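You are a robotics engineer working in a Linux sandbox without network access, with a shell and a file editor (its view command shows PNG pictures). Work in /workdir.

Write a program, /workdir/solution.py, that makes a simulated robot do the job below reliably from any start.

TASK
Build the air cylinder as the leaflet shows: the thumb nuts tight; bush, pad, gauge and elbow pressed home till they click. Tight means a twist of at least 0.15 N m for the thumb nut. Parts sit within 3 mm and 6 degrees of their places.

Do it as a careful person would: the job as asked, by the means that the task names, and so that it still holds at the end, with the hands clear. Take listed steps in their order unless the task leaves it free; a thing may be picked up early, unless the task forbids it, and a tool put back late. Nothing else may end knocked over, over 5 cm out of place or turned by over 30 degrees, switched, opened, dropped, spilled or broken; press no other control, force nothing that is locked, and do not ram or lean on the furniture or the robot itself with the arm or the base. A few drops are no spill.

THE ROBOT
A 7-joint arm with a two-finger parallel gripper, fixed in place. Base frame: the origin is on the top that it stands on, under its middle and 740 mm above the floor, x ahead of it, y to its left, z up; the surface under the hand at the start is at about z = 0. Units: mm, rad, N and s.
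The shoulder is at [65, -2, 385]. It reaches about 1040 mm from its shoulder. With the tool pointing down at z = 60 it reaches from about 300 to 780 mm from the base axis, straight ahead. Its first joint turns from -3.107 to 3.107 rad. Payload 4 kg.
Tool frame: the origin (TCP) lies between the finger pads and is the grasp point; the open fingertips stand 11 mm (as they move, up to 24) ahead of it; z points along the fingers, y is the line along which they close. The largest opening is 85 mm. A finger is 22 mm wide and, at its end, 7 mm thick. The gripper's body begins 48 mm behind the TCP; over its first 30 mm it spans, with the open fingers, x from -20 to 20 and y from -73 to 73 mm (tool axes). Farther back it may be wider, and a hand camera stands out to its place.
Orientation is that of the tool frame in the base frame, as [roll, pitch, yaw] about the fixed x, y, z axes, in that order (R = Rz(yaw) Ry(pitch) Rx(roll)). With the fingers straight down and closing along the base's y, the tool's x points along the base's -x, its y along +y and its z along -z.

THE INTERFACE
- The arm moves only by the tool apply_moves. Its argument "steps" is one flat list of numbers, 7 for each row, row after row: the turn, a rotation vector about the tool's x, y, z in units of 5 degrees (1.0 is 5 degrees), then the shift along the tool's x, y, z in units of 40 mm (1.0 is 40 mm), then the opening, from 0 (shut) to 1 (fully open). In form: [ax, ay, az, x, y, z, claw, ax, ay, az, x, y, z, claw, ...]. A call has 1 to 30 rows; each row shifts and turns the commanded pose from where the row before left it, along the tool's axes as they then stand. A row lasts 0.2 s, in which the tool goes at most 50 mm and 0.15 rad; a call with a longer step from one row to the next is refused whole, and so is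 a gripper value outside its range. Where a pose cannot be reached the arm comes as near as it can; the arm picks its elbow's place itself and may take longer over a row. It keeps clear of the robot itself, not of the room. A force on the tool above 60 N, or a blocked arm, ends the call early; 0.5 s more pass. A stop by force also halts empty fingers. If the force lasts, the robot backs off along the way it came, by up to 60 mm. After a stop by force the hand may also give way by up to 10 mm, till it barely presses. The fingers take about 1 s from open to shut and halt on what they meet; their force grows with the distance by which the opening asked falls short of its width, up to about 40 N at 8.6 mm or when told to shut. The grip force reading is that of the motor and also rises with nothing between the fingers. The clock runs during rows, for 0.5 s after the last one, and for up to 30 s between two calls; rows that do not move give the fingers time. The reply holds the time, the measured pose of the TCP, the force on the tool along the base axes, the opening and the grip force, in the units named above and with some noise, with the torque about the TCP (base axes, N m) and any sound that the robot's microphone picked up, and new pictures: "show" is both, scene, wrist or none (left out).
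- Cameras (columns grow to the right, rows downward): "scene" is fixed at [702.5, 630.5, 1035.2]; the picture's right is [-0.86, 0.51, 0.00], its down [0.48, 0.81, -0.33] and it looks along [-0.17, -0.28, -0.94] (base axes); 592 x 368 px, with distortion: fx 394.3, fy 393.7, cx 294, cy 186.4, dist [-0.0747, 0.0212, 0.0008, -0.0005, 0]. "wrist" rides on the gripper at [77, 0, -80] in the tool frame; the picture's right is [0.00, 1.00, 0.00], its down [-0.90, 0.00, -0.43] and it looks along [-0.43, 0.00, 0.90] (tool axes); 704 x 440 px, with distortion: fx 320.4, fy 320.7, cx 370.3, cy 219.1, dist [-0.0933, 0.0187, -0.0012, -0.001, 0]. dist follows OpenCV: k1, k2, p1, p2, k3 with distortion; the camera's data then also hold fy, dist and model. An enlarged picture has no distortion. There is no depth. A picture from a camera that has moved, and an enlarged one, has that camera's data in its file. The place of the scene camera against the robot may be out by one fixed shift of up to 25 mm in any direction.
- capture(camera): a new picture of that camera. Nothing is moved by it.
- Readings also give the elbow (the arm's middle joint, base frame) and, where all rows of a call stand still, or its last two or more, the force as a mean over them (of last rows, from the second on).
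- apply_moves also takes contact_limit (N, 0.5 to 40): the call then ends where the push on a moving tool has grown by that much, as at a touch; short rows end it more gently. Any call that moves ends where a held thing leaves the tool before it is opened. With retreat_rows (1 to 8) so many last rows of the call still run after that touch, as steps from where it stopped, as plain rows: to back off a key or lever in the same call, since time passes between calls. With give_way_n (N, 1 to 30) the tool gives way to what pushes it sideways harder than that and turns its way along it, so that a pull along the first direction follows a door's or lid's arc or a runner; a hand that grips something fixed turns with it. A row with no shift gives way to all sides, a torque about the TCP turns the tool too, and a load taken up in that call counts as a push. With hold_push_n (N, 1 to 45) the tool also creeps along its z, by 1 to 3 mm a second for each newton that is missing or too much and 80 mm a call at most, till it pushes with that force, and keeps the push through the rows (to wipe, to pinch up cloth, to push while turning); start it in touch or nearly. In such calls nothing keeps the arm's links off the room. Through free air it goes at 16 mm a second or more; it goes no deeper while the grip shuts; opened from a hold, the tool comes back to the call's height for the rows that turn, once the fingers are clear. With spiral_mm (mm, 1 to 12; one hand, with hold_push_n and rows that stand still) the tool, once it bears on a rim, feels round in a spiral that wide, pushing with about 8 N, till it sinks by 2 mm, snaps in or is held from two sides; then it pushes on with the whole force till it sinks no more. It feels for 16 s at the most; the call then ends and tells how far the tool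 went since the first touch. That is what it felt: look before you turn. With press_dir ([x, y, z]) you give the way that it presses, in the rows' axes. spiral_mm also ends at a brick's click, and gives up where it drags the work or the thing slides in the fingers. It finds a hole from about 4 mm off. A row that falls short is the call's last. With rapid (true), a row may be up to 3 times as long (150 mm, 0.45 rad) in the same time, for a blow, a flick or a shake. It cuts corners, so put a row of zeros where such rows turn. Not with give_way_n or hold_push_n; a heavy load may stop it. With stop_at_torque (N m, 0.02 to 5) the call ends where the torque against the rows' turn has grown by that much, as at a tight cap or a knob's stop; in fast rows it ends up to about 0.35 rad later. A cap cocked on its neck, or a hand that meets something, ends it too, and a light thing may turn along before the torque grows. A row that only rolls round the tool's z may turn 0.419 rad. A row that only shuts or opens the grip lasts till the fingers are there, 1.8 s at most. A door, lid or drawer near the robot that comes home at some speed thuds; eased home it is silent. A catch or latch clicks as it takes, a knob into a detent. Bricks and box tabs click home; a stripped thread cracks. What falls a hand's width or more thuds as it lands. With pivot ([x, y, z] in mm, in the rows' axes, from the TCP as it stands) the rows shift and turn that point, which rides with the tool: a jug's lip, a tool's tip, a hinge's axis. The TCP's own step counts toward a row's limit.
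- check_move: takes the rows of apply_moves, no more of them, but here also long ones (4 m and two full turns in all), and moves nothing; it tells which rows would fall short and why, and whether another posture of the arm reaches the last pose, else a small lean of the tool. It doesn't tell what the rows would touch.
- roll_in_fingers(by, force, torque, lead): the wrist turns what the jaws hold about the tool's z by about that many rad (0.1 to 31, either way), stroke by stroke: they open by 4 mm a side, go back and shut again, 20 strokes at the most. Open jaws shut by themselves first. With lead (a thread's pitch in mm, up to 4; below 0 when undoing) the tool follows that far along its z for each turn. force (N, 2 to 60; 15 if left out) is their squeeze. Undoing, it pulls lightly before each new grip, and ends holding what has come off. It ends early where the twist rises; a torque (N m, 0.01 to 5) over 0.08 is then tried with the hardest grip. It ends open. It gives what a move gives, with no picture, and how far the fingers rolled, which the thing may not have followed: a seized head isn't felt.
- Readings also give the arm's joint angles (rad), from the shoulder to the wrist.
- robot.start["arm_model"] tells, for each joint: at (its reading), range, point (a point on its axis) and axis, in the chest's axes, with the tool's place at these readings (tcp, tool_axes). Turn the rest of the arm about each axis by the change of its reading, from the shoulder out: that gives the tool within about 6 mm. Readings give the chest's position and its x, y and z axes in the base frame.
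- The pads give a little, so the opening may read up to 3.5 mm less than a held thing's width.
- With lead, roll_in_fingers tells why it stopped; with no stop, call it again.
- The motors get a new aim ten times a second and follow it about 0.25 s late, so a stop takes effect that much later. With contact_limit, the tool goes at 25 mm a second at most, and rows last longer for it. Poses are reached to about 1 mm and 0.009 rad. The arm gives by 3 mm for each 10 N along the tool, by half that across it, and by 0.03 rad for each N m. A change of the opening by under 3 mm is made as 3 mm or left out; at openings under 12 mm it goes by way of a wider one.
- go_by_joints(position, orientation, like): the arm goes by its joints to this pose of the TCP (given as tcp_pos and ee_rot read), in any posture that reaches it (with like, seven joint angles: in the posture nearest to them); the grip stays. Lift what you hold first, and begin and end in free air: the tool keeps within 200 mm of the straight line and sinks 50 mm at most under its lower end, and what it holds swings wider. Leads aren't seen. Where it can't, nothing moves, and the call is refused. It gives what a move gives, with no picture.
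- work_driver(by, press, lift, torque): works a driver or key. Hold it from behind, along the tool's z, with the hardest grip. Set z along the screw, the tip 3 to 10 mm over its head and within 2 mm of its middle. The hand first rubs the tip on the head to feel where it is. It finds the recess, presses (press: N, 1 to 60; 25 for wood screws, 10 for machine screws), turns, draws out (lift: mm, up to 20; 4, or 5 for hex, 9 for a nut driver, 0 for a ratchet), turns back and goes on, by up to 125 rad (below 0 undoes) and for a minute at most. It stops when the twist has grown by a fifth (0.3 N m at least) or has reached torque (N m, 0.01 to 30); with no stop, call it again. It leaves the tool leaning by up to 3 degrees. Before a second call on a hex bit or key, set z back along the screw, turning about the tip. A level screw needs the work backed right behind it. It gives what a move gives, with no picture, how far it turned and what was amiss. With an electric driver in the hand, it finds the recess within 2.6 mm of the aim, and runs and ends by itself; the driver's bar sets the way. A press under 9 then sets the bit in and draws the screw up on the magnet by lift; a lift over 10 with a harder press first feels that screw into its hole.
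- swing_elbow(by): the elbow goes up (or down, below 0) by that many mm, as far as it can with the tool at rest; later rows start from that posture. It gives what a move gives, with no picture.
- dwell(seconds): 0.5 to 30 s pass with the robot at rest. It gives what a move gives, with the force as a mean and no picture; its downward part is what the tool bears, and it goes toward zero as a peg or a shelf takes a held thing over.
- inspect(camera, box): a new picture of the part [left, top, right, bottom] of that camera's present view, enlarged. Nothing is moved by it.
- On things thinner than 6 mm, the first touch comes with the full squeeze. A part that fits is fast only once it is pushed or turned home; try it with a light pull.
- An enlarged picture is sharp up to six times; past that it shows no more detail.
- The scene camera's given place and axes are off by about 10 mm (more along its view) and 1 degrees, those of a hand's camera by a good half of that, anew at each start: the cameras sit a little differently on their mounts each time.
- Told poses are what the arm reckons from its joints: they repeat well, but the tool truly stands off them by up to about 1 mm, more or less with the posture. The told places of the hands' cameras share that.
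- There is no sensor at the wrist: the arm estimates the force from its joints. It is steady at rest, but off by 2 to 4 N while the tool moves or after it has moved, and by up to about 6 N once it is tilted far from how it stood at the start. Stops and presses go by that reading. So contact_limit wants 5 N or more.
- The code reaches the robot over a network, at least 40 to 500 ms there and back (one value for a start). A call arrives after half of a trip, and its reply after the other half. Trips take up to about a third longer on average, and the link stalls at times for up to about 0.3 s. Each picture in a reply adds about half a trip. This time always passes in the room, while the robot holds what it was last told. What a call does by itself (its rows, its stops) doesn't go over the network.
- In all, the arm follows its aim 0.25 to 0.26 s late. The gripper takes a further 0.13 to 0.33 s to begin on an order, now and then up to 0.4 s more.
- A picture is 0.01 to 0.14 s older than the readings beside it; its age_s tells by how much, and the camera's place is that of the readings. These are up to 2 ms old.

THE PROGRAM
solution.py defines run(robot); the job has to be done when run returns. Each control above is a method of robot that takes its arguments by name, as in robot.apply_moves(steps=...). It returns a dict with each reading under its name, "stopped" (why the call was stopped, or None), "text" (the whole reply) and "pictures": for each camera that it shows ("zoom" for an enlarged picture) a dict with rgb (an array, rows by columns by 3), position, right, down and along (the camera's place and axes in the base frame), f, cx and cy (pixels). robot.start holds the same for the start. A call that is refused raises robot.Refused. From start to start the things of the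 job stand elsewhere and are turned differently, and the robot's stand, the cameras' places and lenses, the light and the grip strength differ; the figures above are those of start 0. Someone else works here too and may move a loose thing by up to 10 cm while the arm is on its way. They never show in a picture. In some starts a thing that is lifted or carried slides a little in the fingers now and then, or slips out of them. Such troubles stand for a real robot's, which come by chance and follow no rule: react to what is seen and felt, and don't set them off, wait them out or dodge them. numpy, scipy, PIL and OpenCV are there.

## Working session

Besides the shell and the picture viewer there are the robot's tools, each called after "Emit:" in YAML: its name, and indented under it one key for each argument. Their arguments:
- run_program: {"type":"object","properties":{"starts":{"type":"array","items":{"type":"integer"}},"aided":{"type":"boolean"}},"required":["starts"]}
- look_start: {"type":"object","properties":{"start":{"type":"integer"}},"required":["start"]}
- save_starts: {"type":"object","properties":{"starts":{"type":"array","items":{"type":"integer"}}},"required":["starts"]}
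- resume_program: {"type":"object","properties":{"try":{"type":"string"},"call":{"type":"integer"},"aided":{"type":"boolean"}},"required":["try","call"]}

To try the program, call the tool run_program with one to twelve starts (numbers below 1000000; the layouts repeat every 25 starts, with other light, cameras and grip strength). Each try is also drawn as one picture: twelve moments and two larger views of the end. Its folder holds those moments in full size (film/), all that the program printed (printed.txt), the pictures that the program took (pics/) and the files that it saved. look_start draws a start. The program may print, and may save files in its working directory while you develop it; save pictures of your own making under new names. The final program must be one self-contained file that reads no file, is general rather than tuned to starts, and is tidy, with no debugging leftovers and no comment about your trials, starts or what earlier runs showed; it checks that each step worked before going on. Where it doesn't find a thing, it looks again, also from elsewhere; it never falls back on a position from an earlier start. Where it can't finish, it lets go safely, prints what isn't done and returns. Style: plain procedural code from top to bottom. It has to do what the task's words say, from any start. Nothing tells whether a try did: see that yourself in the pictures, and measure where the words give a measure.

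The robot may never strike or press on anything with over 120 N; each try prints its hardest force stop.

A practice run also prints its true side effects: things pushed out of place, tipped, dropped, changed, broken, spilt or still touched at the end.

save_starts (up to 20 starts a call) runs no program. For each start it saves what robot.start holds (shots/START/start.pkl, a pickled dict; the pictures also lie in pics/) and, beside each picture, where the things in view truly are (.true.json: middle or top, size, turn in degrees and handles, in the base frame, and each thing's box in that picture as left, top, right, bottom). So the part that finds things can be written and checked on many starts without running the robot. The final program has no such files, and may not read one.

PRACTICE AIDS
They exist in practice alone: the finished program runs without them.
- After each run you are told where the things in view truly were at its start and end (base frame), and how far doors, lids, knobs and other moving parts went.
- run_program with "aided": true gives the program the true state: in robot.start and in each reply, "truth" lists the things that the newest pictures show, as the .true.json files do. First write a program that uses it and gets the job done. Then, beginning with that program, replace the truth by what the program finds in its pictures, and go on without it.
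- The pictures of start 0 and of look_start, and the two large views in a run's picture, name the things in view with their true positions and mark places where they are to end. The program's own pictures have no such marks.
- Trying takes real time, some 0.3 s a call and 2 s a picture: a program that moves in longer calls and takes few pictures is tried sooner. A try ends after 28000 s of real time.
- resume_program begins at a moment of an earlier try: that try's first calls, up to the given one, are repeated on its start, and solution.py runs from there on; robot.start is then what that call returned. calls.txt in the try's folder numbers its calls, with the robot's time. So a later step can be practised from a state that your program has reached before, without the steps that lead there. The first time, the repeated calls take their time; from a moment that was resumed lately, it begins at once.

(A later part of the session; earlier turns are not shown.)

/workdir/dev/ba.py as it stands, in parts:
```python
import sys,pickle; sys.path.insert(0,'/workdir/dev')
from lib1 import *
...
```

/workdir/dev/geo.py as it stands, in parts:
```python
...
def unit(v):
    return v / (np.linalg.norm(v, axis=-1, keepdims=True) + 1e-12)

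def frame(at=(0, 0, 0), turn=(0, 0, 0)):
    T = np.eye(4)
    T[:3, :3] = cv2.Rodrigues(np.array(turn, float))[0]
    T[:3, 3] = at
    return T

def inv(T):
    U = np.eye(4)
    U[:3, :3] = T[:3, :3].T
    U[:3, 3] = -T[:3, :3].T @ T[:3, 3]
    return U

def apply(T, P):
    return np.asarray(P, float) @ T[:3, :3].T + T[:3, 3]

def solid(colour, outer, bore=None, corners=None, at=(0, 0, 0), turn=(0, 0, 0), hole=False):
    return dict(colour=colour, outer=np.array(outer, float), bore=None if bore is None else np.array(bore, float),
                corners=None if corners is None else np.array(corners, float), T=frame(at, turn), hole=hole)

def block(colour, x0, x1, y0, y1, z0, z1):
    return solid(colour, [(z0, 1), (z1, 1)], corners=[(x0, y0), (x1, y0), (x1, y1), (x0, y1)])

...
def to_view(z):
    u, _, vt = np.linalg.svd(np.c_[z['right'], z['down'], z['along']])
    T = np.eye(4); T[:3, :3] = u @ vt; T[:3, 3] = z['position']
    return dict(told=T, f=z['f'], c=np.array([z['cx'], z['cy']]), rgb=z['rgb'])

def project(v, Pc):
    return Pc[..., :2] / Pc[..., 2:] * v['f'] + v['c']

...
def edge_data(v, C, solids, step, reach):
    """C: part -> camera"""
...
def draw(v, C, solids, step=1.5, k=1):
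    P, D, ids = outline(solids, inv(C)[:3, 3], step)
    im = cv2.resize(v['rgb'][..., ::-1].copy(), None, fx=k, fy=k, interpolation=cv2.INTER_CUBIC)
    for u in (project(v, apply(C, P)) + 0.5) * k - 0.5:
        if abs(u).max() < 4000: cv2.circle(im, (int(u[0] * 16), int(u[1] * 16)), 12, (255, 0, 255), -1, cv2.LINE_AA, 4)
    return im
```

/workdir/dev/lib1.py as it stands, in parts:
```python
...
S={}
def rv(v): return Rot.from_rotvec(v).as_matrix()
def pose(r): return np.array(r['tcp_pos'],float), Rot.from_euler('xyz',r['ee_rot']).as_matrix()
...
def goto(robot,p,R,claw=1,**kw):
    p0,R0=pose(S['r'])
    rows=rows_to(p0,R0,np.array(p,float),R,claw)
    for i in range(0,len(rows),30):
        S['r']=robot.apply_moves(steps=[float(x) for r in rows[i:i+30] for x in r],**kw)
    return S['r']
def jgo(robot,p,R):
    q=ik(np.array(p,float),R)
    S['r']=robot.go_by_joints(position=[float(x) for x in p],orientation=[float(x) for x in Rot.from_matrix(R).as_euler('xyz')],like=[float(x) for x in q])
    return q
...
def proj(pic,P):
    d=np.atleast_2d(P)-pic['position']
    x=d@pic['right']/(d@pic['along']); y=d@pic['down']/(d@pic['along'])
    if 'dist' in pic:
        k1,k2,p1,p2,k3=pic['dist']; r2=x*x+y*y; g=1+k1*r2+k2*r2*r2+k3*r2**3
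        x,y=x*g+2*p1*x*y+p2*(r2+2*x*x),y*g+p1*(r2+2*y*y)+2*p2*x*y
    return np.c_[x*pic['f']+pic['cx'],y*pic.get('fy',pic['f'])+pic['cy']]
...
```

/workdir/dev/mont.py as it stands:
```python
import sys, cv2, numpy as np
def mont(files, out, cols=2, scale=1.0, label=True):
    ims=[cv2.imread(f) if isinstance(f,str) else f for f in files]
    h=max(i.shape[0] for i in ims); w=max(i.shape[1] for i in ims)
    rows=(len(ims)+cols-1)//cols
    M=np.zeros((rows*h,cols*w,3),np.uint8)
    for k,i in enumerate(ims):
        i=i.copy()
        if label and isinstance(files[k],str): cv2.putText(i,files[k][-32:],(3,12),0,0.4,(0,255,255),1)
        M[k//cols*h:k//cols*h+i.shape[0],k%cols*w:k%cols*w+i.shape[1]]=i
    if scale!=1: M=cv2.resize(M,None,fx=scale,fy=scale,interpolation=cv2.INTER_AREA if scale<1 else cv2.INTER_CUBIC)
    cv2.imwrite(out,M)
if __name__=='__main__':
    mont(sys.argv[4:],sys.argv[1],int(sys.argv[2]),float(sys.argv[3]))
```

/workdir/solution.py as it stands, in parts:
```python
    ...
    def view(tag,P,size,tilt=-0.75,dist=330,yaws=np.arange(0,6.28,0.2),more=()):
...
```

```bash
cd /workdir && cat > dev/fit0.py <<'E'
import sys,pickle; sys.path.insert(0,'/workdir/dev')
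from geo import *
from mont import mont
from scipy.optimize import least_squares
np.set_printoptions(suppress=True,precision=3,linewidth=150)
def refine(V,solids,T,M,free,reaches=(3,2,1,0.7,0.5,0.5),step=2,mount=False):
    free=np.array(free,bool)
    for reach in reaches:
        E=[(v,edge_data(v,inv(v['told']@M)@T,solids,step,reach)) for v in V]
        E=[(v,e) for v,e in E if e]
        def un(x):
            a=np.zeros(6); a[free]=x[:free.sum()]; b=x[free.sum():] if mount else np.zeros(6)
            return T@frame(a[:3],a[3:]/100),M@frame(b[:3],b[3:]/100)
        def res(x):
            T1,M1=un(x)
            return np.concatenate([(((project(v,apply(inv(v['told']@M1)@T1,e['P']))-e['uv'])*e['n']).sum(1)-e['off'])/e['scale']*e['wt'] for v,e in E]+[x*0.02])
        r=least_squares(res,np.zeros(free.sum()+6*mount),loss='cauchy',f_scale=reach/3); T,M=un(r.x)
    return T,M,np.median(abs(r.fun))
def dims(VT,solids,reach=1.0,step=1):
    G={}
    for v,C in VT:
        e=edge_data(v,C,solids,step,reach)
        if not e: continue
        for i in np.unique(e['ids']):
            s=solids[i//100]; k=e['ids']==i; P=e['P'][k]; ax=s['T'][:3,2]
            d=P-s['T'][:3,3]; out=unit(d-np.outer(d@ax,ax)); sub=np.zeros(k.sum(),int)
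            if s['corners'] is not None and i%100<30:
                out=unit(np.cross(e['D'][k],ax)); 
                if len(s['corners'])==4: sub=(abs(out[:,0])<0.5)*1
            J=np.stack([((project(v,apply(C,P+0.1*u))-e['uv'][k])*e['n'][k]).sum(1)*10/e['scale'][k] for u in (out,ax)],1)
            for j in np.unique(sub): G.setdefault((i,j),[]).append(np.c_[J,e['off'][k]/e['scale'][k],e['wt'][k]][sub==j])
    for (i,j),g in sorted(G.items()):
        g=np.vstack(g); s=solids[i//100]; n=i%100
        if len(g)<8: continue
        r=least_squares(lambda x:np.r_[(g[:,:2]@x-g[:,2])*g[:,3],x*0.3],[0,0],loss='cauchy',f_scale=0.15)
        base=s['outer'][n] if n<30 else s['outer'][n-30] if n<50 else s['bore'][n-50]
        print(f"{i//100}:{n}{'xy'[j] if s['corners'] is not None else ''} (z,r)={base} n={len(g)} w={g[:,3].mean():.2f} dz={r.x[1]:.2f} dr={r.x[0]:.2f} res={np.median(abs(r.fun)):.2f}")
def hexa(): return [(np.cos(a),np.sin(a)) for a in np.arange(6)*np.pi/3]
E
cat > dev/t2.py <<'E'
from fit0 import *
L,T=pickle.load(open('runs/009_start1/log.pkl','rb'))
V=[to_view(l[4]) for l in L if l[0]=='fix']
L2=pickle.load(open('runs/011_start1/log.pkl','rb'))
V2=[to_view(l[4]) for l in L2]
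x=np.load('dev/x1.npy'); M=frame(x[:3],x[3:])
FIX=[block('board',-97,97,-52,52,0,8),block('steel',-39,39,-39,39,8,31),block('steel',-92,92,-14,14,8,31),
 solid('steel',[(31,22.5),(34,22.5),(36,20.5)]),
 solid('black',[(30.9,4.2),(31,4.2)],at=(-75.5,0,0),hole=True),solid('black',[(30.9,5.2),(31,5.2)],at=(75.5,0,0),hole=True)]
for sx in(-1,1):
  for sy in(-1,1):
    FIX+=[solid('steel',[(31,3),(124.5,3),(126,2)],at=(31*sx,31*sy,0)),solid('steel',[(8,6),(9,6)],at=(83.5*sx,37.5*sy,0))]
T=frame((370.3,276.8,0))
T,M,r=refine(V+V2[:4],FIX,T,M,[1,1,1,0,0,1],mount=True)
print(T,M,r)
dims([(v,inv(v['told']@M)@T) for v in V+V2[:4]],FIX,1.5)
mont([draw(v,inv(v['told']@M)@T,FIX,2) for v in (V[0],V[8],V2[0],V2[2])],'dev/a.png',2)
pickle.dump((T,M),open('dev/TM1.pkl','wb'))
E
time python3 dev/t2.py
```

```text
[[  1.      0.001   0.    370.528]
 [ -0.001   1.      0.    276.895]
 [  0.      0.      1.      0.259]
 [  0.      0.      0.      1.   ]] [[  1.      0.009   0.003   0.26 ]
 [ -0.009   1.      0.001  -1.368]
 [ -0.003  -0.001   1.    -14.225]
 [  0.      0.      0.      1.   ]] 0.22642783520033524
0:0x (z,r)=[0. 1.] n=227 w=0.96 dz=-0.24 dr=-0.01 res=0.08
0:0y (z,r)=[0. 1.] n=1244 w=0.89 dz=1.39 dr=0.25 res=0.26
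0:1x (z,r)=[8. 1.] n=1443 w=0.90 dz=0.18 dr=0.15 res=0.27
0:1y (z,r)=[8. 1.] n=3764 w=0.88 dz=0.03 dr=-0.07 res=0.16
0:30x (z,r)=[0. 1.] n=131 w=0.92 dz=0.00 dr=0.14 res=0.24
1:0x (z,r)=[8. 1.] n=249 w=0.62 dz=1.28 dr=0.94 res=0.09
1:0y (z,r)=[8. 1.] n=563 w=0.81 dz=-1.87 dr=-0.63 res=0.09
1:1x (z,r)=[31.  1.] n=1680 w=0.98 dz=-0.55 dr=-0.00 res=0.27
1:1y (z,r)=[31.  1.] n=1668 w=0.94 dz=-0.30 dr=-0.09 res=0.20
1:30x (z,r)=[8. 1.] n=563 w=0.74 dz=0.00 dr=0.38 res=0.25
2:0x (z,r)=[8. 1.] n=84 w=0.72 dz=-1.95 dr=-1.24 res=0.07
2:0y (z,r)=[8. 1.] n=741 w=0.79 dz=-0.74 dr=-0.03 res=0.19
2:1x (z,r)=[31.  1.] n=571 w=0.99 dz=-1.02 dr=-0.31 res=0.16
2:1y (z,r)=[31.  1.] n=3356 w=0.76 dz=-0.70 dr=0.76 res=0.11
2:30x (z,r)=[8. 1.] n=489 w=0.84 dz=0.00 dr=-0.06 res=0.31
3:0 (z,r)=[31.  22.5] n=767 w=0.99 dz=0.58 dr=0.23 res=0.14
3:1 (z,r)=[34.  22.5] n=1584 w=0.97 dz=-0.22 dr=0.15 res=0.22
3:2 (z,r)=[36.  20.5] n=1535 w=0.91 dz=0.30 dr=-0.10 res=0.13
3:30 (z,r)=[31.  22.5] n=66 w=0.99 dz=0.00 dr=0.23 res=0.12
3:31 (z,r)=[34.  22.5] n=16 w=0.38 dz=0.14 dr=0.14 res=0.04
4:0 (z,r)=[30.9  4.2] n=263 w=0.99 dz=-0.45 dr=0.21 res=0.24
4:1 (z,r)=[31.   4.2] n=281 w=0.99 dz=-0.62 dr=0.18 res=0.23
5:0 (z,r)=[30.9  5.2] n=384 w=0.99 dz=-0.70 dr=0.25 res=0.30
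5:1 (z,r)=[31.   5.2] n=384 w=0.99 dz=-0.80 dr=0.24 res=0.30
6:0 (z,r)=[31.  3.] n=114 w=0.90 dz=-0.67 dr=-0.43 res=0.13
6:1 (z,r)=[124.5   3. ] n=160 w=0.94 dz=-0.12 dr=-0.11 res=0.35
6:2 (z,r)=[126.   2.] n=120 w=0.98 dz=0.46 dr=0.02 res=0.19
6:30 (z,r)=[31.  3.] n=2224 w=0.93 dz=0.00 dr=-0.29 res=0.19
6:31 (z,r)=[124.5   3. ] n=10 w=0.99 dz=0.12 dr=0.20 res=0.08
7:0 (z,r)=[8. 6.] n=235 w=0.98 dz=0.42 dr=-1.05 res=0.28
7:1 (z,r)=[9. 6.] n=423 w=0.97 dz=0.58 dr=-0.52 res=0.47
7:30 (z,r)=[8. 6.] n=23 w=0.98 dz=0.00 dr=-0.87 res=0.29
8:0 (z,r)=[31.  3.] n=118 w=0.92 dz=-0.40 dr=-0.31 res=0.15
8:1 (z,r)=[124.5   3. ] n=176 w=0.95 dz=0.15 dr=-0.09 res=0.31
8:2 (z,r)=[126.   2.] n=132 w=0.97 dz=0.47 dr=-0.01 res=0.16
8:30 (z,r)=[31.  3.] n=2312 w=0.95 dz=0.00 dr=-0.19 res=0.16
8:31 (z,r)=[124.5   3. ] n=12 w=0.99 dz=0.10 dr=0.16 res=0.07
9:0 (z,r)=[8. 6.] n=197 w=0.99 dz=1.17 dr=-0.82 res=0.24
9:1 (z,r)=[9. 6.] n=360 w=0.99 dz=1.06 dr=-0.51 res=0.33
9:30 (z,r)=[8. 6.] n=19 w=0.99 dz=0.00 dr=-0.62 res=0.26
10:0 (z,r)=[31.  3.] n=120 w=0.93 dz=-0.58 dr=-0.42 res=0.17
10:1 (z,r)=[124.5   3. ] n=184 w=0.93 dz=-0.23 dr=-0.09 res=0.29
10:2 (z,r)=[126.   2.] n=144 w=0.97 dz=0.45 dr=0.01 res=0.17
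10:30 (z,r)=[31.  3.] n=2297 w=0.92 dz=0.00 dr=-0.25 res=0.21
10:31 (z,r)=[124.5   3. ] n=14 w=0.94 dz=0.06 dr=0.09 res=0.13
11:0 (z,r)=[8. 6.] n=184 w=0.99 dz=0.17 dr=-1.19 res=0.37
11:1 (z,r)=[9. 6.] n=330 w=0.99 dz=1.15 dr=-0.41 res=0.46
11:30 (z,r)=[8. 6.] n=19 w=0.99 dz=0.00 dr=-0.46 res=0.45
12:0 (z,r)=[31.  3.] n=120 w=0.96 dz=-0.39 dr=-0.38 res=0.19
12:1 (z,r)=[124.5   3. ] n=189 w=0.95 dz=0.51 dr=-0.30 res=0.36
12:2 (z,r)=[126.   2.] n=143 w=0.98 dz=0.50 dr=-0.01 res=0.21
12:30 (z,r)=[31.  3.] n=2143 w=0.92 dz=0.00 dr=-0.21 res=0.25
12:31 (z,r)=[124.5   3. ] n=14 w=0.99 dz=0.10 dr=0.17 res=0.09
13:0 (z,r)=[8. 6.] n=175 w=0.97 dz=1.19 dr=-0.85 res=0.23
13:1 (z,r)=[9. 6.] n=354 w=0.98 dz=1.15 dr=-0.59 res=0.33
13:30 (z,r)=[8. 6.] n=19 w=0.99 dz=0.00 dr=-0.72 res=0.27
real	0m3.102s
user	0m4.422s
sys	0m0.142s
```

View /workdir/dev/a.png

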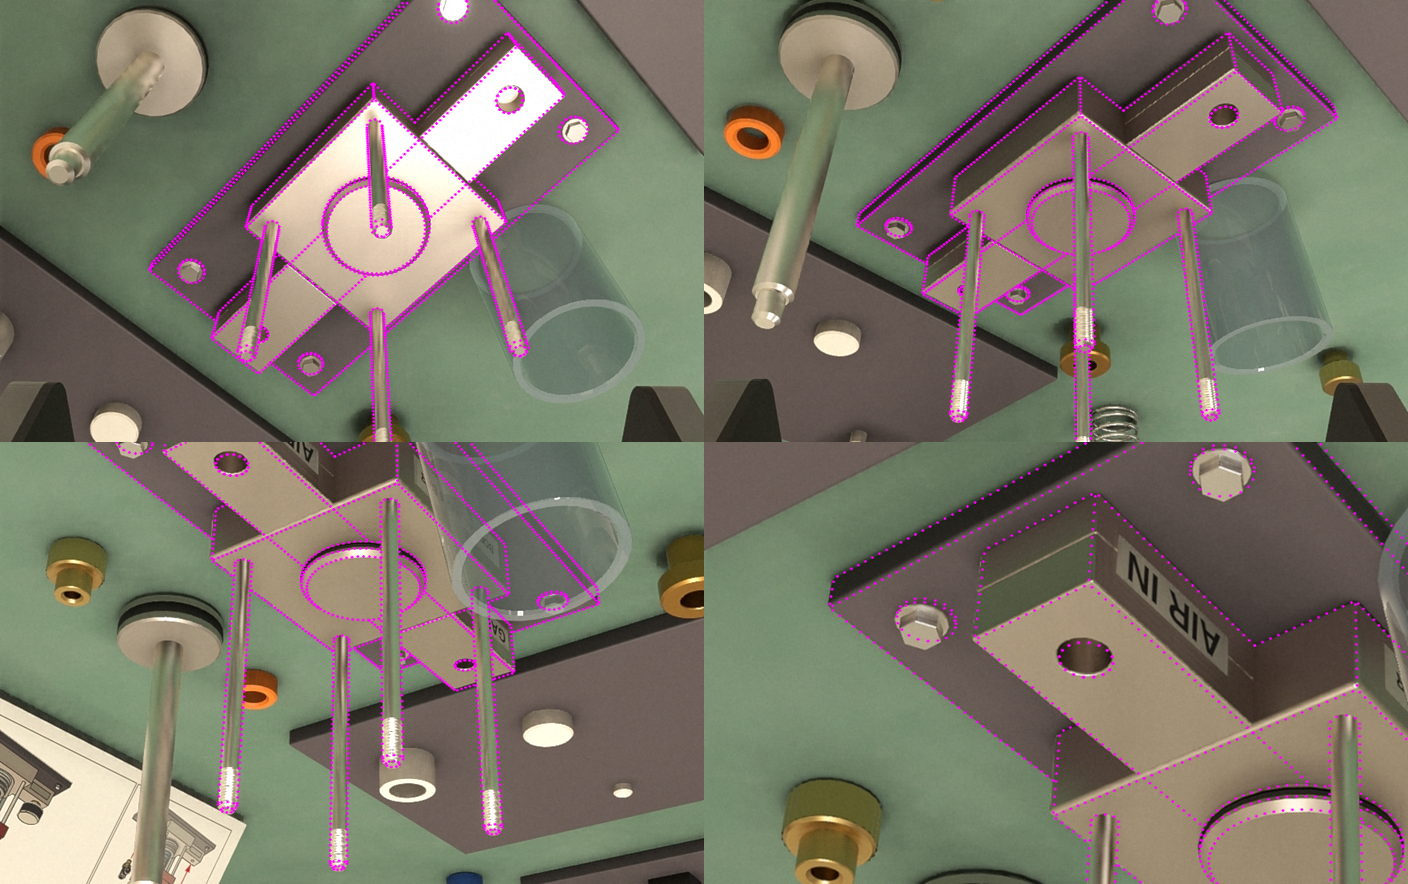

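```bash
cd /workdir && cat > dev/t2.py <<'E'
from fit0 import *
L,T=pickle.load(open('runs/009_start1/log.pkl','rb'))
V=[to_view(l[4]) for l in L if l[0]=='fix']
L2=pickle.load(open('runs/011_start1/log.pkl','rb'))
V2=[to_view(l[4]) for l in L2]
T,M=pickle.load(open('dev/TM1.pkl','rb'))
FIX=[block('board',-97,97,-52,52,0,8),block('steel',-39,39,-39,39,8,30),block('steel',-92,-39,-15,15,8,30),block('steel',39,92,-15,15,8,30),
 solid('steel',[(31.5,22.6),(33.8,22.6),(36,20.4)]),
 solid('black',[(30,4.3)],at=(-76,0,0),hole=True),solid('black',[(30,5.3)],at=(76,0,0),hole=True)]
for sx in(-1,1):
  for sy in(-1,1):
    FIX+=[solid('steel',[(30,2.8),(124.5,2.8),(126,2)],at=(31*sx,31*sy,0)),solid('steel',[(8.8,5.5)],at=(84*sx,38*sy,0),hole=True)]
VV=V+V2[:4]
T,M,r=refine(VV,FIX,T,M,[1,1,1,0,0,1],mount=True,reaches=(1,.7,.5,.5))
print(T[:3,3],M[:3,3],r)
VT=[]
for v in VV[:11]:
    T1,_,r=refine([v],FIX,T,M,[1,1,1,0,0,1],reaches=(.7,.5,.4))
    Cv=(v['told']@M)[:3,:3]
    print((T1[:3,3]-T[:3,3])@Cv,round(T1[1,0]-T[1,0],4),round(r,2)); VT.append((v,inv(v['told']@M)@T1))
dims(VT,FIX[:9],.7)
for i in range(5,15):
    s=FIX[i]; G=[]
    for v,C in VT:
        e=edge_data(v,C,FIX,1,.8); k=(e['ids']//100==i)
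        J=np.stack([((project(v,apply(C,e['P'][k]+0.1*u))-e['uv'][k])*e['n'][k]).sum(1)*10/e['scale'][k] for u in (X,Y)],1)
        G.append(np.c_[J,e['off'][k]/e['scale'][k]])
    g=np.vstack(G); print(i,s['T'][:2,3]+least_squares(lambda x:g[:,:2]@x-g[:,2],[0,0],loss='cauchy',f_scale=.2).x)
pickle.dump((T,M),open('dev/TM1.pkl','wb'))
E
python3 dev/t2.py | grep -v ':30'
```

```text
[370.536 276.828   0.487] [  0.578  -1.245 -14.482] 0.19482726525901806
[ 0.212 -0.123  0.695] 0.0002 0.18
[-0.231  0.158  0.864] -0.0003 0.16
[ 0.024 -0.372 -0.014] -0.0001 0.11
[ 0.078 -0.056 -0.459] -0.0003 0.12
[-0.037  0.038  0.438] 0.0001 0.14
[0.23  0.158 0.185] 0.0 0.14
[ 0.196 -0.12   0.693] 0.0003 0.16
[-0.181  0.108 -0.49 ] -0.0001 0.19
[-0.149 -0.478 -0.677] 0.0022 0.21
[ 0.325 -0.002 -0.239] -0.0008 0.11
[-0.2   -0.052  0.25 ] -0.0002 0.12
0:0x (z,r)=[0. 1.] n=160 w=0.97 dz=-0.24 dr=-0.01 res=0.03
0:0y (z,r)=[0. 1.] n=1168 w=0.81 dz=0.91 dr=0.12 res=0.16
0:1x (z,r)=[8. 1.] n=1318 w=0.86 dz=-0.01 dr=0.12 res=0.17
0:1y (z,r)=[8. 1.] n=3711 w=0.86 dz=-0.14 dr=-0.03 res=0.12
1:0x (z,r)=[8. 1.] n=211 w=0.39 dz=0.97 dr=0.78 res=0.07
1:0y (z,r)=[8. 1.] n=536 w=0.65 dz=1.62 dr=0.91 res=0.06
1:1x (z,r)=[30.  1.] n=1655 w=0.96 dz=-0.06 dr=0.02 res=0.12
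1:1y (z,r)=[30.  1.] n=1659 w=0.93 dz=0.26 dr=-0.10 res=0.14
2:0y (z,r)=[8. 1.] n=345 w=0.69 dz=-0.55 dr=-0.62 res=0.08
2:1x (z,r)=[30.  1.] n=579 w=0.97 dz=-0.10 dr=-0.02 res=0.14
2:1y (z,r)=[30.  1.] n=1141 w=0.97 dz=-0.14 dr=-0.23 res=0.09
3:0x (z,r)=[8. 1.] n=60 w=0.38 dz=0.54 dr=-0.26 res=0.07
3:0y (z,r)=[8. 1.] n=345 w=0.73 dz=-0.50 dr=-0.66 res=0.16
3:1x (z,r)=[30.  1.] n=593 w=0.99 dz=-0.21 dr=-0.07 res=0.09
3:1y (z,r)=[30.  1.] n=1134 w=0.98 dz=0.03 dr=-0.25 res=0.09
4:0 (z,r)=[31.5 22.6] n=709 w=0.96 dz=0.10 dr=0.17 res=0.08
4:1 (z,r)=[33.8 22.6] n=1479 w=0.95 dz=0.22 dr=0.03 res=0.12
4:2 (z,r)=[36.  20.4] n=1408 w=0.91 dz=0.12 dr=0.07 res=0.07
4:31 (z,r)=[33.8 22.6] n=18 w=0.47 dz=0.16 dr=0.16 res=0.05
5:0 (z,r)=[30.   4.3] n=296 w=0.95 dz=0.09 dr=0.21 res=0.18
6:0 (z,r)=[30.   5.3] n=363 w=0.99 dz=0.08 dr=0.18 res=0.17
7:0 (z,r)=[30.   2.8] n=106 w=0.87 dz=0.30 dr=-0.18 res=0.09
7:1 (z,r)=[124.5   2.8] n=136 w=0.79 dz=0.12 dr=-0.04 res=0.23
7:2 (z,r)=[126.   2.] n=108 w=0.98 dz=0.44 dr=0.03 res=0.14
7:31 (z,r)=[124.5   2.8] n=10 w=0.99 dz=0.10 dr=0.21 res=0.07
8:0 (z,r)=[8.8 5.5] n=354 w=0.93 dz=0.02 dr=0.01 res=0.08
5 [-75.984  -0.186]
6 [76.213 -0.17 ]
7 [-31.035 -30.98 ]
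8 [-84.013 -38.   ]
9 [-31.021  30.965]
10 [-84.059  38.061]
11 [ 30.928 -30.99 ]
12 [ 84.138 -38.031]
13 [30.977 30.992]
14 [84.143 38.065]
```

```bash
cd /workdir && cat > dev/parts0.py <<'E'
from fit0 import *
H=hexa()
PARTS=dict(
 barrel=[solid('clear',[(0,27),(70,27)],[(0,23),(70,23)])],
 piston=[solid('steel',[(0,21),(1.5,22.5),(5,22.5)]),solid('black',[(5,22.7),(10,22.7)]),solid('steel',[(10,22.5),(14,22.5),(15,21.5)]),solid('steel',[(15,6),(121,6),(122,5)]),solid('steel',[(122,4),(129.5,4),(131,2.7)])],
 tube=[solid('blue',[(0,11.5),(1,12.5),(19,12.5),(20,11.5)],[(0,8),(1.5,6.5),(18.5,6.5),(20,8)])],
 ring=[solid('orange',[(0,10.5),(1,11.5),(9,11.5),(10,10.5)],[(0,7.7),(1.2,6.5),(8.8,6.5),(10,7.7)])],
 spring=[solid('clear',[(1,16.5),(42,16.5)],[(1,14.3),(42,14.3)])],
 cap=[solid('red',[(0,20.4),(2,22.6),(6,22.6)],[(0,9.2),(6,9.2)]),solid('red',[(6,1),(22,1)],[(6,9.2),(22,9.2)],corners=[(-40,-40),(40,-40),(40,40),(-40,40)]),solid('red',[(22,15),(34,15)],[(22,9.2),(33,9.2),(34,10.2)])]+[solid('black',[(22,3.8)],at=(x,y,0),hole=True) for x in(-31,31) for y in (-31,31)],
 nut=[solid('brass',[(0,6.5),(9,6.5)],[(0,4.5),(1.2,3.3),(9,3.3)]),solid('brass',[(9,10),(10,11),(20,11),(21,10)],[(9,3.3),(21,3.3)])],
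 bush=[solid('brass',[(0,8),(1,9),(16,9)],[(0,7.5),(1,6.5),(16,6.5)]),solid('brass',[(16,14),(24,14),(25,13)],[(16,6.5),(25,6.5)])],
 pad=[solid('black',[(0,9),(10,9)]),solid('black',[(10,15),(11,16),(18,16),(20,14)])],
 gauge=[solid('brass',[(0,3),(1,4),(11,4)]),solid('brass',[(11,8),(16,8)],corners=H),solid('black',[(16,17),(17,18),(33,18),(34,17)])],
 elbow=[solid('brass',[(0,4),(1,5),(10,5)]),solid('brass',[(10,9.3),(15,9.3)],corners=H),solid('black',[(15,7.5),(36,7.5),(37,6.5)]),solid('black',[(0,6.5),(16,6.5)],at=(0,0,28),turn=(np.pi/2,0,0)),solid('red',[(16,5.5),(18.5,5.5)],[(16,3),(18.5,3)],at=(0,0,28),turn=(np.pi/2,0,0))])
L,TR=pickle.load(open('runs/009_start1/log.pkl','rb'))
V=[to_view(l[4]) for l in L]
V2=[to_view(l[4]) for l in pickle.load(open('runs/011_start1/log.pkl','rb'))]
T0,M=pickle.load(open('dev/TM1.pkl','rb'))
flip=frame(turn=(np.pi,0,0))
CASES=[('piston',frame((353,388,0)),[V[22],V[23],V2[4],V2[5],V2[6]]),('tube',frame((0,441,0)),[V[24],V[25],V2[3]]),('ring',frame((291,392,0)),[V[26],V[27],V2[6]]),
('spring',frame((222,97,0)),[V[28],V[29],V2[15]]),('cap',frame((742,283,0),(0,0,np.radians(76))),[V[30],V2[12]]),('nut',frame((644,83,0)),[V[31],V[32],V2[8]]),('nut',frame((410,386,21))@flip,[V[33],V[34],V2[7]]),
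('bush',frame((280,183,0)),[V[35],V[36],V2[14]]),('pad',frame((543,137,0)),[V[37],V[38],V2[9]]),('gauge',frame((565,275,9),(0,0,np.radians(89))),[V[39],V[40],V2[11]]),
('elbow',frame((491,105,37),(0,0,np.radians(-27)))@frame((0,-5,0))@flip,[V[41],V[42],V2[10]]),('barrel',frame((399,201,39),(np.radians(10),0,0))@frame((0,0,-35)),[V[20],V[21],V2[16]])]
if __name__=='__main__':
  ims=[]
  for n,T,vs in CASES:
    T,_,r=refine(vs,PARTS[n],T,M,[1,1,1,n=='barrel',n=='barrel',n in('cap','elbow','gauge')],step=1,reaches=(2,1.5,1,.7,.5))
    print('==',n,T[:3,3],r)
    if len(sys.argv)>1 and n in sys.argv:
        VT=[]
        for v in vs:
            T1,_,_=refine([v],PARTS[n],T,M,[1,1,0,0,0,0],step=1,reaches=(.5,.5)); VT.append((v,inv(v['told']@M)@T1))
        dims(VT,PARTS[n],.8,.5)
    v=vs[-1] if n!='piston' else vs[-2]
    im=draw(v,inv(v['told']@M)@T,PARTS[n],.7,2)
    u=project(v,apply(inv(v['told']@M)@T,[0,0,{'piston':120,'cap':20,'barrel':35,'spring':22,'gauge':17,'elbow':18}.get(n,10)]))*2
    w={'cap':900,'barrel':800,'spring':600}.get(n,480)
    ims.append(cv2.resize(cv2.getRectSubPix(im,(w,w),tuple(u))[::-1,::-1],(480,480),interpolation=cv2.INTER_AREA))
  mont(ims,'dev/a.png',4)
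E
python3 dev/parts0.py
```

```text
== piston [353.341 388.385   0.908] 0.17659961040432937
== tube [  0.903 441.002   0.587] 0.18195529791631035
== ring [291.714 391.843   0.925] 0.07746599452647958
== spring [221.589  97.36    0.386] 0.1510087829713014
== cap [743.1   283.288   0.961] 0.1365961827880319
== nut [644.723  82.596   0.988] 0.16824859366042075
== nut [411.197 385.98   21.947] 0.16164970823866992
== bush [280.631 182.675   0.723] 0.1605991937960864
== pad [543.673 136.67    0.888] 0.17190601092164975
== gauge [565.886 274.438  10.2  ] 0.11085639421200347
== elbow [489.238 100.083  37.706] 0.11116252640777258
== barrel [399.815 207.08    5.473] 0.19733129398579732
```

View /workdir/dev/a.png

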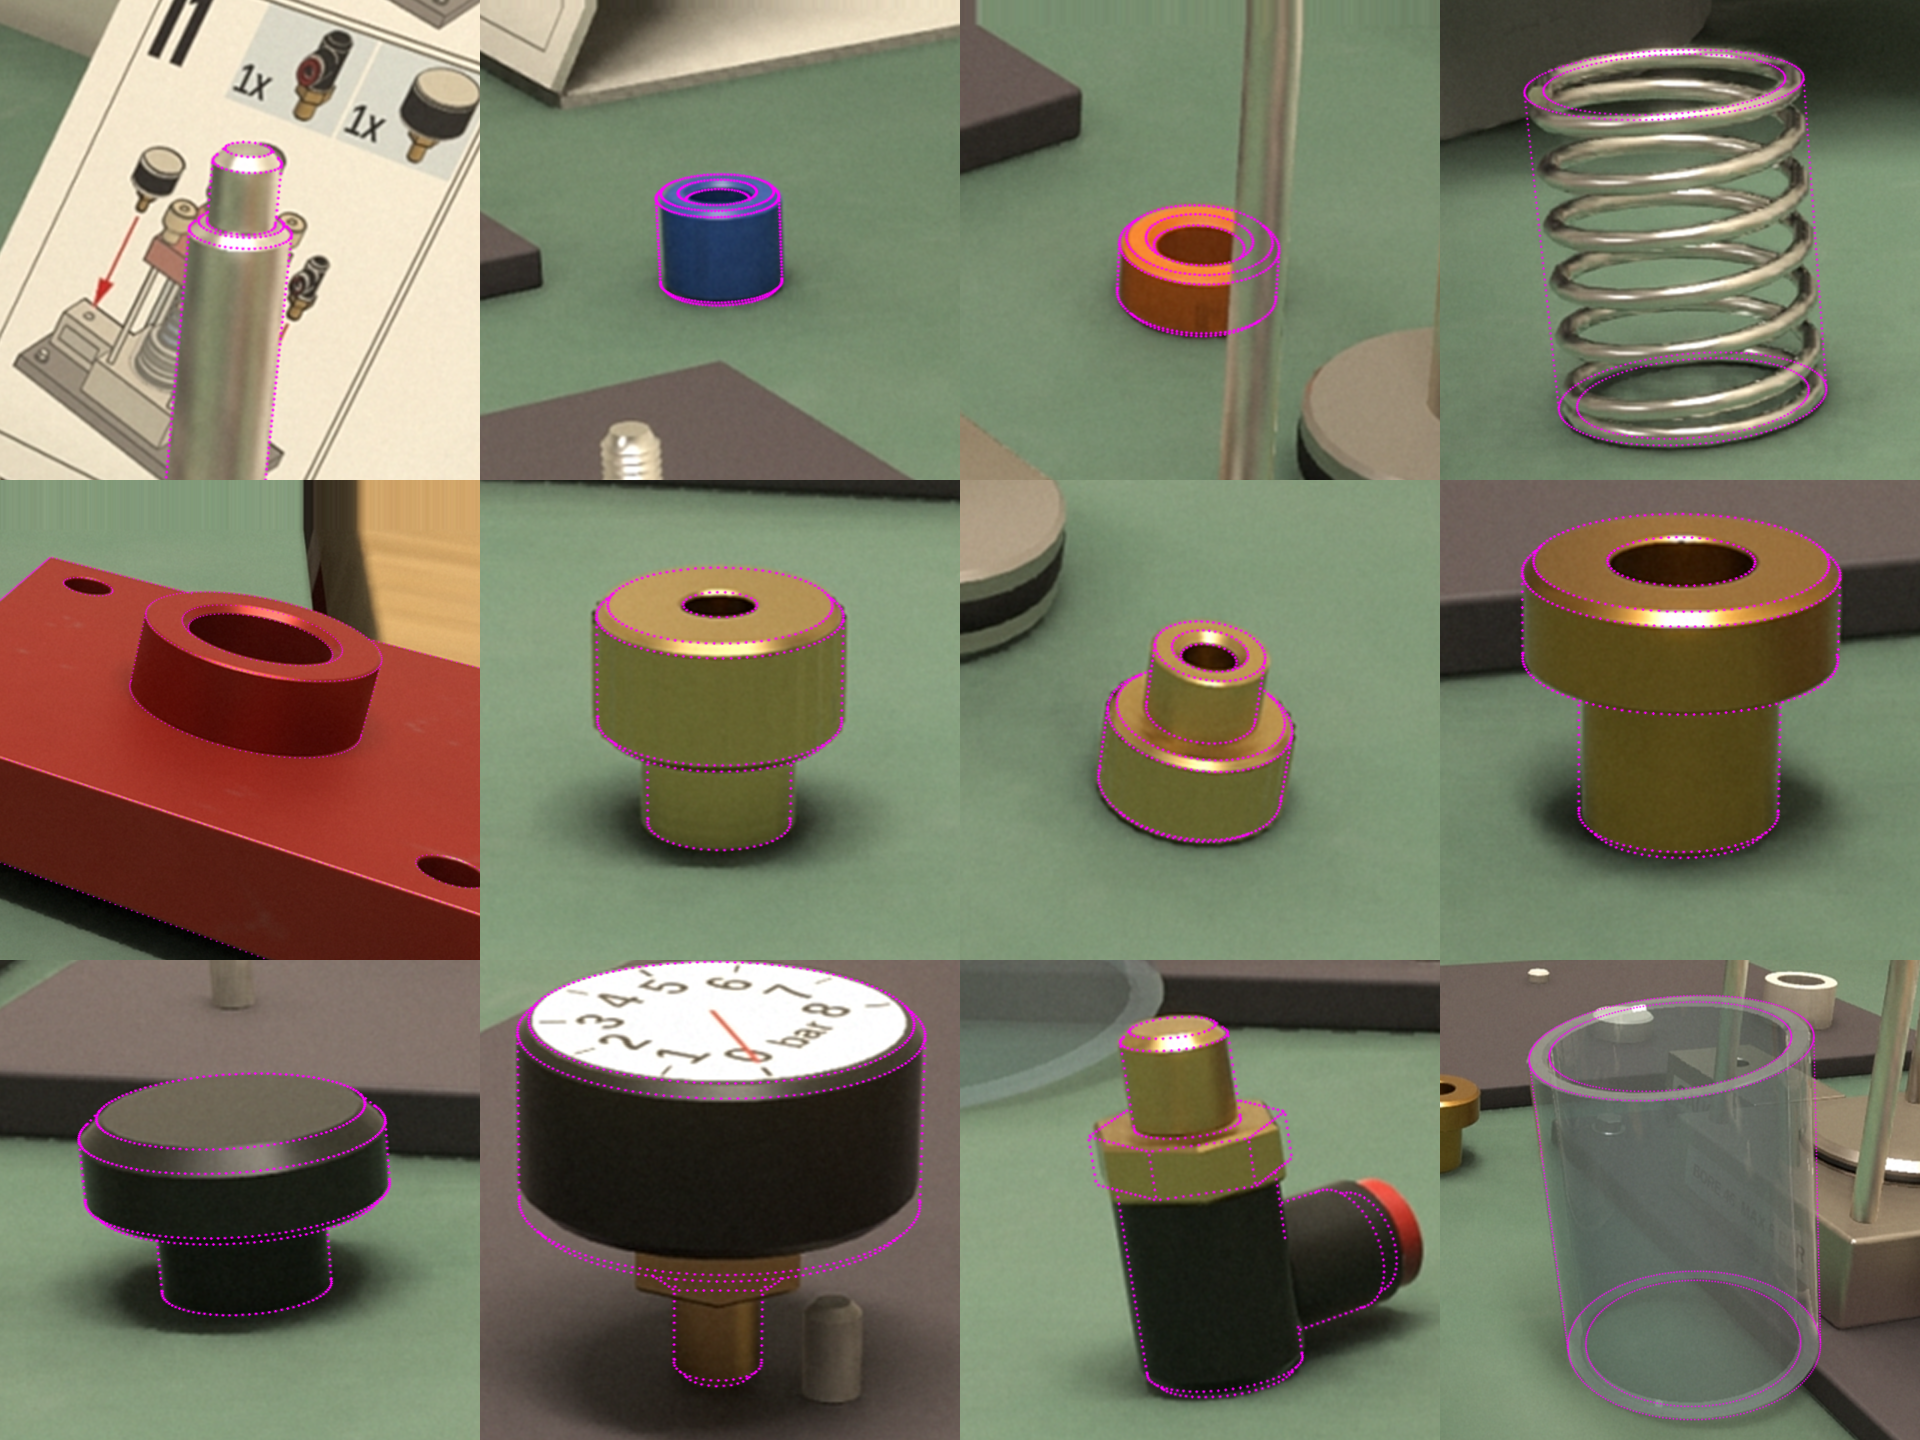

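```bash
cd /workdir && python3 - <<'E'
s=open('dev/parts0.py').read()
s=s.replace("H=hexa()","H=hexa(); H2=[(b,a) for a,b in H][::-1]")
s=s.replace("[(0,6.5),(9,6.5)],[(0,4.5)","[(0,6.5),(.5,7),(9,7)],[(0,4.5)")
s=s.replace("[(11,8),(16,8)],corners=H),solid('black',[(16,17),(17,18)","[(11,8),(18,8)],corners=H2),solid('black',[(18,16.5),(19.5,18)")
s=s.replace("[(10,9.3),(15,9.3)],corners=H),solid('black',[(15,7.5),(36,7.5),(37,6.5)]),solid('black',[(0,6.5),(16,6.5)]","[(10,9),(15,9)],corners=H2),solid('black',[(15,7.8),(36,7.8),(37,6.8)]),solid('black',[(0,6.5),(17.5,6.5)]")
s=s.replace("[(16,5.5),(18.5,5.5)],[(16,3),(18.5,3)]","[(17.5,5.8),(20,5.8)],[(17.5,3),(20,3)]").replace("at=(0,0,28)","at=(0,0,27.5)")
open('dev/parts0.py','w').write(s)
E
python3 dev/parts0.py piston cap nut gauge elbow pad barrel| awk '/==/ || ($0 ~ /dz=-?(0\.[3-9]|[1-9])/ || $0 ~ /dr=-?(0\.[2-9]|[1-9])/)'; python3 -c "
import cv2; a=cv2.imread('dev/a.png'); cv2.imwrite('dev/a.png',a[960:,480:1440])"
```

```text
== piston [353.341 388.385   0.908] 0.17659961040432937
0:0 (z,r)=[ 0. 21.] n=154 w=0.98 dz=1.12 dr=0.72 res=0.08
0:1 (z,r)=[ 1.5 22.5] n=409 w=0.96 dz=-0.21 dr=-0.61 res=0.12
0:31 (z,r)=[ 1.5 22.5] n=16 w=0.98 dz=0.00 dr=-0.39 res=0.11
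1:1 (z,r)=[10.  22.7] n=610 w=0.91 dz=-0.80 dr=-0.92 res=0.17
2:0 (z,r)=[10.  22.5] n=521 w=0.97 dz=-0.98 dr=-0.96 res=0.15
2:1 (z,r)=[14.  22.5] n=940 w=0.91 dz=-1.74 dr=-0.75 res=0.27
2:2 (z,r)=[15.  21.5] n=1002 w=0.86 dz=-1.15 dr=-0.11 res=0.09
2:30 (z,r)=[10.  22.5] n=64 w=0.90 dz=0.00 dr=-0.85 res=0.26
2:31 (z,r)=[14.  22.5] n=8 w=0.90 dz=-1.09 dr=-0.23 res=0.06
3:0 (z,r)=[15.  6.] n=160 w=0.90 dz=-1.03 dr=-0.16 res=0.06
3:1 (z,r)=[121.   6.] n=232 w=0.92 dz=-0.34 dr=-0.04 res=0.07
== tube [  0.903 441.002   0.587] 0.18195529791631035
== ring [291.714 391.843   0.925] 0.07746599452647958
== spring [221.589  97.36    0.386] 0.1510087829713014
== cap [743.1   283.288   0.961] 0.1365961827880319
0:51 (z,r)=[6.  9.2] n=64 w=0.77 dz=-6.76 dr=0.28 res=0.07
1:1x (z,r)=[22.  1.] n=574 w=0.99 dz=-0.01 dr=-0.24 res=0.09
1:50x (z,r)=[6.  9.2] n=64 w=0.77 dz=-6.76 dr=0.28 res=0.07
1:51x (z,r)=[22.   9.2] n=69 w=0.75 dz=-3.97 dr=0.20 res=0.17
2:50 (z,r)=[22.   9.2] n=69 w=0.75 dz=-3.97 dr=0.20 res=0.17
== nut [644.681  82.592   0.95 ] 0.16318153695682439
0:0 (z,r)=[0.  6.5] n=33 w=0.96 dz=0.24 dr=0.27 res=0.01
0:52 (z,r)=[9.  3.3] n=31 w=0.91 dz=-2.34 dr=0.45 res=0.14
1:31 (z,r)=[10. 11.] n=120 w=0.95 dz=0.00 dr=0.30 res=0.12
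1:50 (z,r)=[9.  3.3] n=31 w=0.91 dz=-2.34 dr=0.45 res=0.14
== nut [411.204 385.961  22.014] 0.1400865958699525
0:0 (z,r)=[0.  6.5] n=243 w=0.97 dz=0.07 dr=0.20 res=0.08
0:52 (z,r)=[9.  3.3] n=35 w=0.94 dz=0.33 dr=0.50 res=0.20
1:2 (z,r)=[20. 11.] n=203 w=0.82 dz=0.37 dr=-0.05 res=0.10
1:3 (z,r)=[21. 10.] n=36 w=0.98 dz=-0.48 dr=0.74 res=0.02
1:50 (z,r)=[9.  3.3] n=35 w=0.94 dz=0.33 dr=0.50 res=0.20
== bush [280.631 182.675   0.723] 0.1605991937960864
== pad [543.673 136.67    0.888] 0.17190601092164975
1:1 (z,r)=[11. 16.] n=280 w=0.83 dz=-0.16 dr=-0.23 res=0.07
1:2 (z,r)=[18. 16.] n=526 w=0.92 dz=-0.41 dr=-0.05 res=0.07
1:3 (z,r)=[20. 14.] n=528 w=0.93 dz=0.12 dr=-0.54 res=0.07
== gauge [565.828 274.414   9.966] 0.11838083389264188
1:0x (z,r)=[11.  8.] n=47 w=0.80 dz=-0.63 dr=0.24 res=0.13
2:1 (z,r)=[19.5 18. ] n=301 w=0.87 dz=-0.45 dr=-0.22 res=0.10
2:3 (z,r)=[34. 17.] n=642 w=1.00 dz=0.28 dr=-0.49 res=0.02
== elbow [489.153 100.064  37.146] 0.13621651039205446
0:0 (z,r)=[0. 4.] n=150 w=0.94 dz=-0.79 dr=-0.18 res=0.06
0:1 (z,r)=[1. 5.] n=166 w=0.96 dz=-0.48 dr=-0.04 res=0.08
1:30x (z,r)=[10.  9.] n=128 w=0.84 dz=0.00 dr=0.33 res=0.18
2:1 (z,r)=[36.   7.8] n=105 w=0.83 dz=0.35 dr=-0.37 res=0.10
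2:2 (z,r)=[37.   6.8] n=36 w=0.98 dz=-0.61 dr=0.56 res=0.08
3:1 (z,r)=[17.5  6.5] n=146 w=0.43 dz=0.73 dr=0.14 res=0.07
4:0 (z,r)=[17.5  5.8] n=81 w=0.29 dz=0.74 dr=0.66 res=0.02
4:1 (z,r)=[20.   5.8] n=156 w=0.93 dz=-0.71 dr=0.46 res=0.12
4:30 (z,r)=[17.5  5.8] n=22 w=0.86 dz=0.00 dr=0.38 res=0.25
4:51 (z,r)=[20.  3.] n=43 w=0.64 dz=-0.20 dr=0.65 res=0.08
== barrel [399.815 207.08    5.473] 0.19733129398579732
0:50 (z,r)=[ 0. 23.] n=867 w=0.85 dz=0.66 dr=-0.07 res=0.07
0:51 (z,r)=[70. 23.] n=867 w=0.91 dz=-0.86 dr=-0.14 res=0.12
```

View /workdir/dev/a.png

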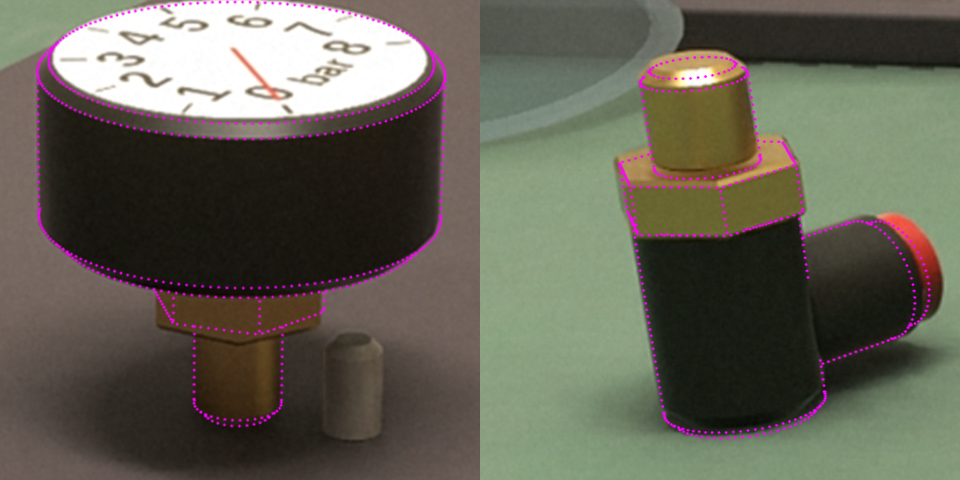

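```bash
cd /workdir && cat dev/lib1.py > solution.py; cat >> solution.py <<'E'
def run(robot):
    S['r']=robot.start; sc=robot.start['pictures']['scene']
    log=[]
    def snap(P,w):
        u,v=proj(sc,np.array(P,float))[0]; h=w*368/592
        z=robot.inspect(camera='scene',box=[int(u-w/2),int(v-h/2),int(u+w/2),int(v+h/2)])['pictures']['zoom']
        log.append((S['r']['tcp_pos'],S['r']['ee_rot'],S['r']['grip_width'],z))
    p=np.array([560,100,420.])
    n=sc['position']-(p-[60,0,0]); n/=np.linalg.norm(n)
    z=np.array([1.,0,0]); z-=n*(z@n); z/=np.linalg.norm(z)
    R=np.c_[n,np.cross(z,n),z]; R=R@rv([0,0,np.pi])
    p=np.array([720,100,420.]); n=sc['position']-(p-[60,0,0]); n/=np.linalg.norm(n)
    z=np.array([1.,0,0]); z-=n*(z@n); z/=np.linalg.norm(z)
    R=np.c_[n,np.cross(z,n),z]@rv([0,0,np.pi])
    print(jgo(robot,p,R))
    for c in (1,0.35,0):
        goto(robot,*pose(S['r']),c); robot.dwell(seconds=1); snap(p-z*70,170)
    jgo(robot,p,R@rv([0,0,np.pi/2])); robot.dwell(seconds=1); snap(p-z*90,190)
    pickle.dump(log,open('log.pkl','wb'))
E
```

```text
(no output)
```

Emit:
run_program:
  starts: [1]

```text
start 1: the program crashed; ended at 1 s after 1 calls; force stops 0; side effects: none; picture: runs/012_start1/film.png
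truly, at the start (base frame, mm): clear barrel middle [399.0, 201.0, 39.0], turned 48.0 degrees; piston middle [353.0, 388.0, 66.0], turned 167.0 degrees; stop tube middle [0.0, 441.0, 10.0], turned 167.0 degrees; bumper ring middle [291.0, 392.0, 5.0], turned 119.0 degrees; return spring middle [222.0, 97.0, 22.0], turned -86.0 degrees; front cap middle [742.0, 283.0, 17.0], turned 76.0 degrees; thumb nut middle [644.0, 83.0, 11.0], turned -16.0 degrees; thumb nut middle [410.0, 386.0, 11.0], turned 82.0 degrees; thumb nut middle [362.0, 56.0, 11.0], turned 21.0 degrees; thumb nut middle [626.0, 484.0, 11.0], turned -156.0 degrees; guide bush middle [280.0, 183.0, 13.0], turned 14.0 degrees; rod pad middle [543.0, 137.0, 10.0], turned 178.0 degrees; small gauge middle [565.0, 275.0, 26.0], turned 89.0 degrees; port elbow middle [491.0, 105.0, 19.0], turned -27.0 degrees; air cylinder leaflet middle [373.0, 594.0, 133.0], turned 0.0 degrees; piston board middle [148.0, 287.0, 14.0], turned 0.0 degrees
truly, at the end (base frame, mm): clear barrel middle [399.0, 201.0, 39.0], turned 48.0 degrees; piston middle [353.0, 388.0, 66.0], turned 167.0 degrees; stop tube middle [0.0, 441.0, 10.0], turned 167.0 degrees; bumper ring middle [291.0, 392.0, 5.0], turned 119.0 degrees; return spring middle [222.0, 97.0, 22.0], turned -86.0 degrees; front cap middle [742.0, 283.0, 17.0], turned 76.0 degrees; thumb nut middle [644.0, 83.0, 11.0], turned -16.0 degrees; thumb nut middle [410.0, 386.0, 11.0], turned 82.0 degrees; thumb nut middle [362.0, 56.0, 11.0], turned 21.0 degrees; thumb nut middle [626.0, 484.0, 11.0], turned -156.0 degrees; guide bush middle [280.0, 183.0, 13.0], turned 14.0 degrees; rod pad middle [543.0, 137.0, 10.0], turned 178.0 degrees; small gauge middle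 [565.0, 275.0, 26.0], turned 89.0 degrees; port elbow middle [491.0, 105.0, 19.0], turned -27.0 degrees; air cylinder leaflet middle [373.0, 594.0, 133.0], turned 0.0 degrees; piston board middle [148.0, 287.0, 14.0], turned 0.0 degrees
Traceback (most recent call last):
  File "solution.py", line 72, in run
    print(jgo(robot,p,R))
          ~~~^^^^^^^^^^^
  File "solution.py", line 35, in jgo
    S['r']=robot.go_by_joints(position=[float(x) for x in p],orientation=[float(x) for x in Rot.from_matrix(R).as_euler('xyz')],like=[float(x) for x in q])
           ~~~~~~~~~~~~~~~~~~^^^^^^^^^^^^^^^^^^^^^^^^^^^^^^^^^^^^^^^^^^^^^^^^^^^^^^^^^^^^^^^^^^^^^^^^^^^^^^^^^^^^^^^^^^^^^^^^^^^^^^^^^^^^^^^^^^^^^^^^^^^^^^
Refused: it found no way there; nothing moved
```

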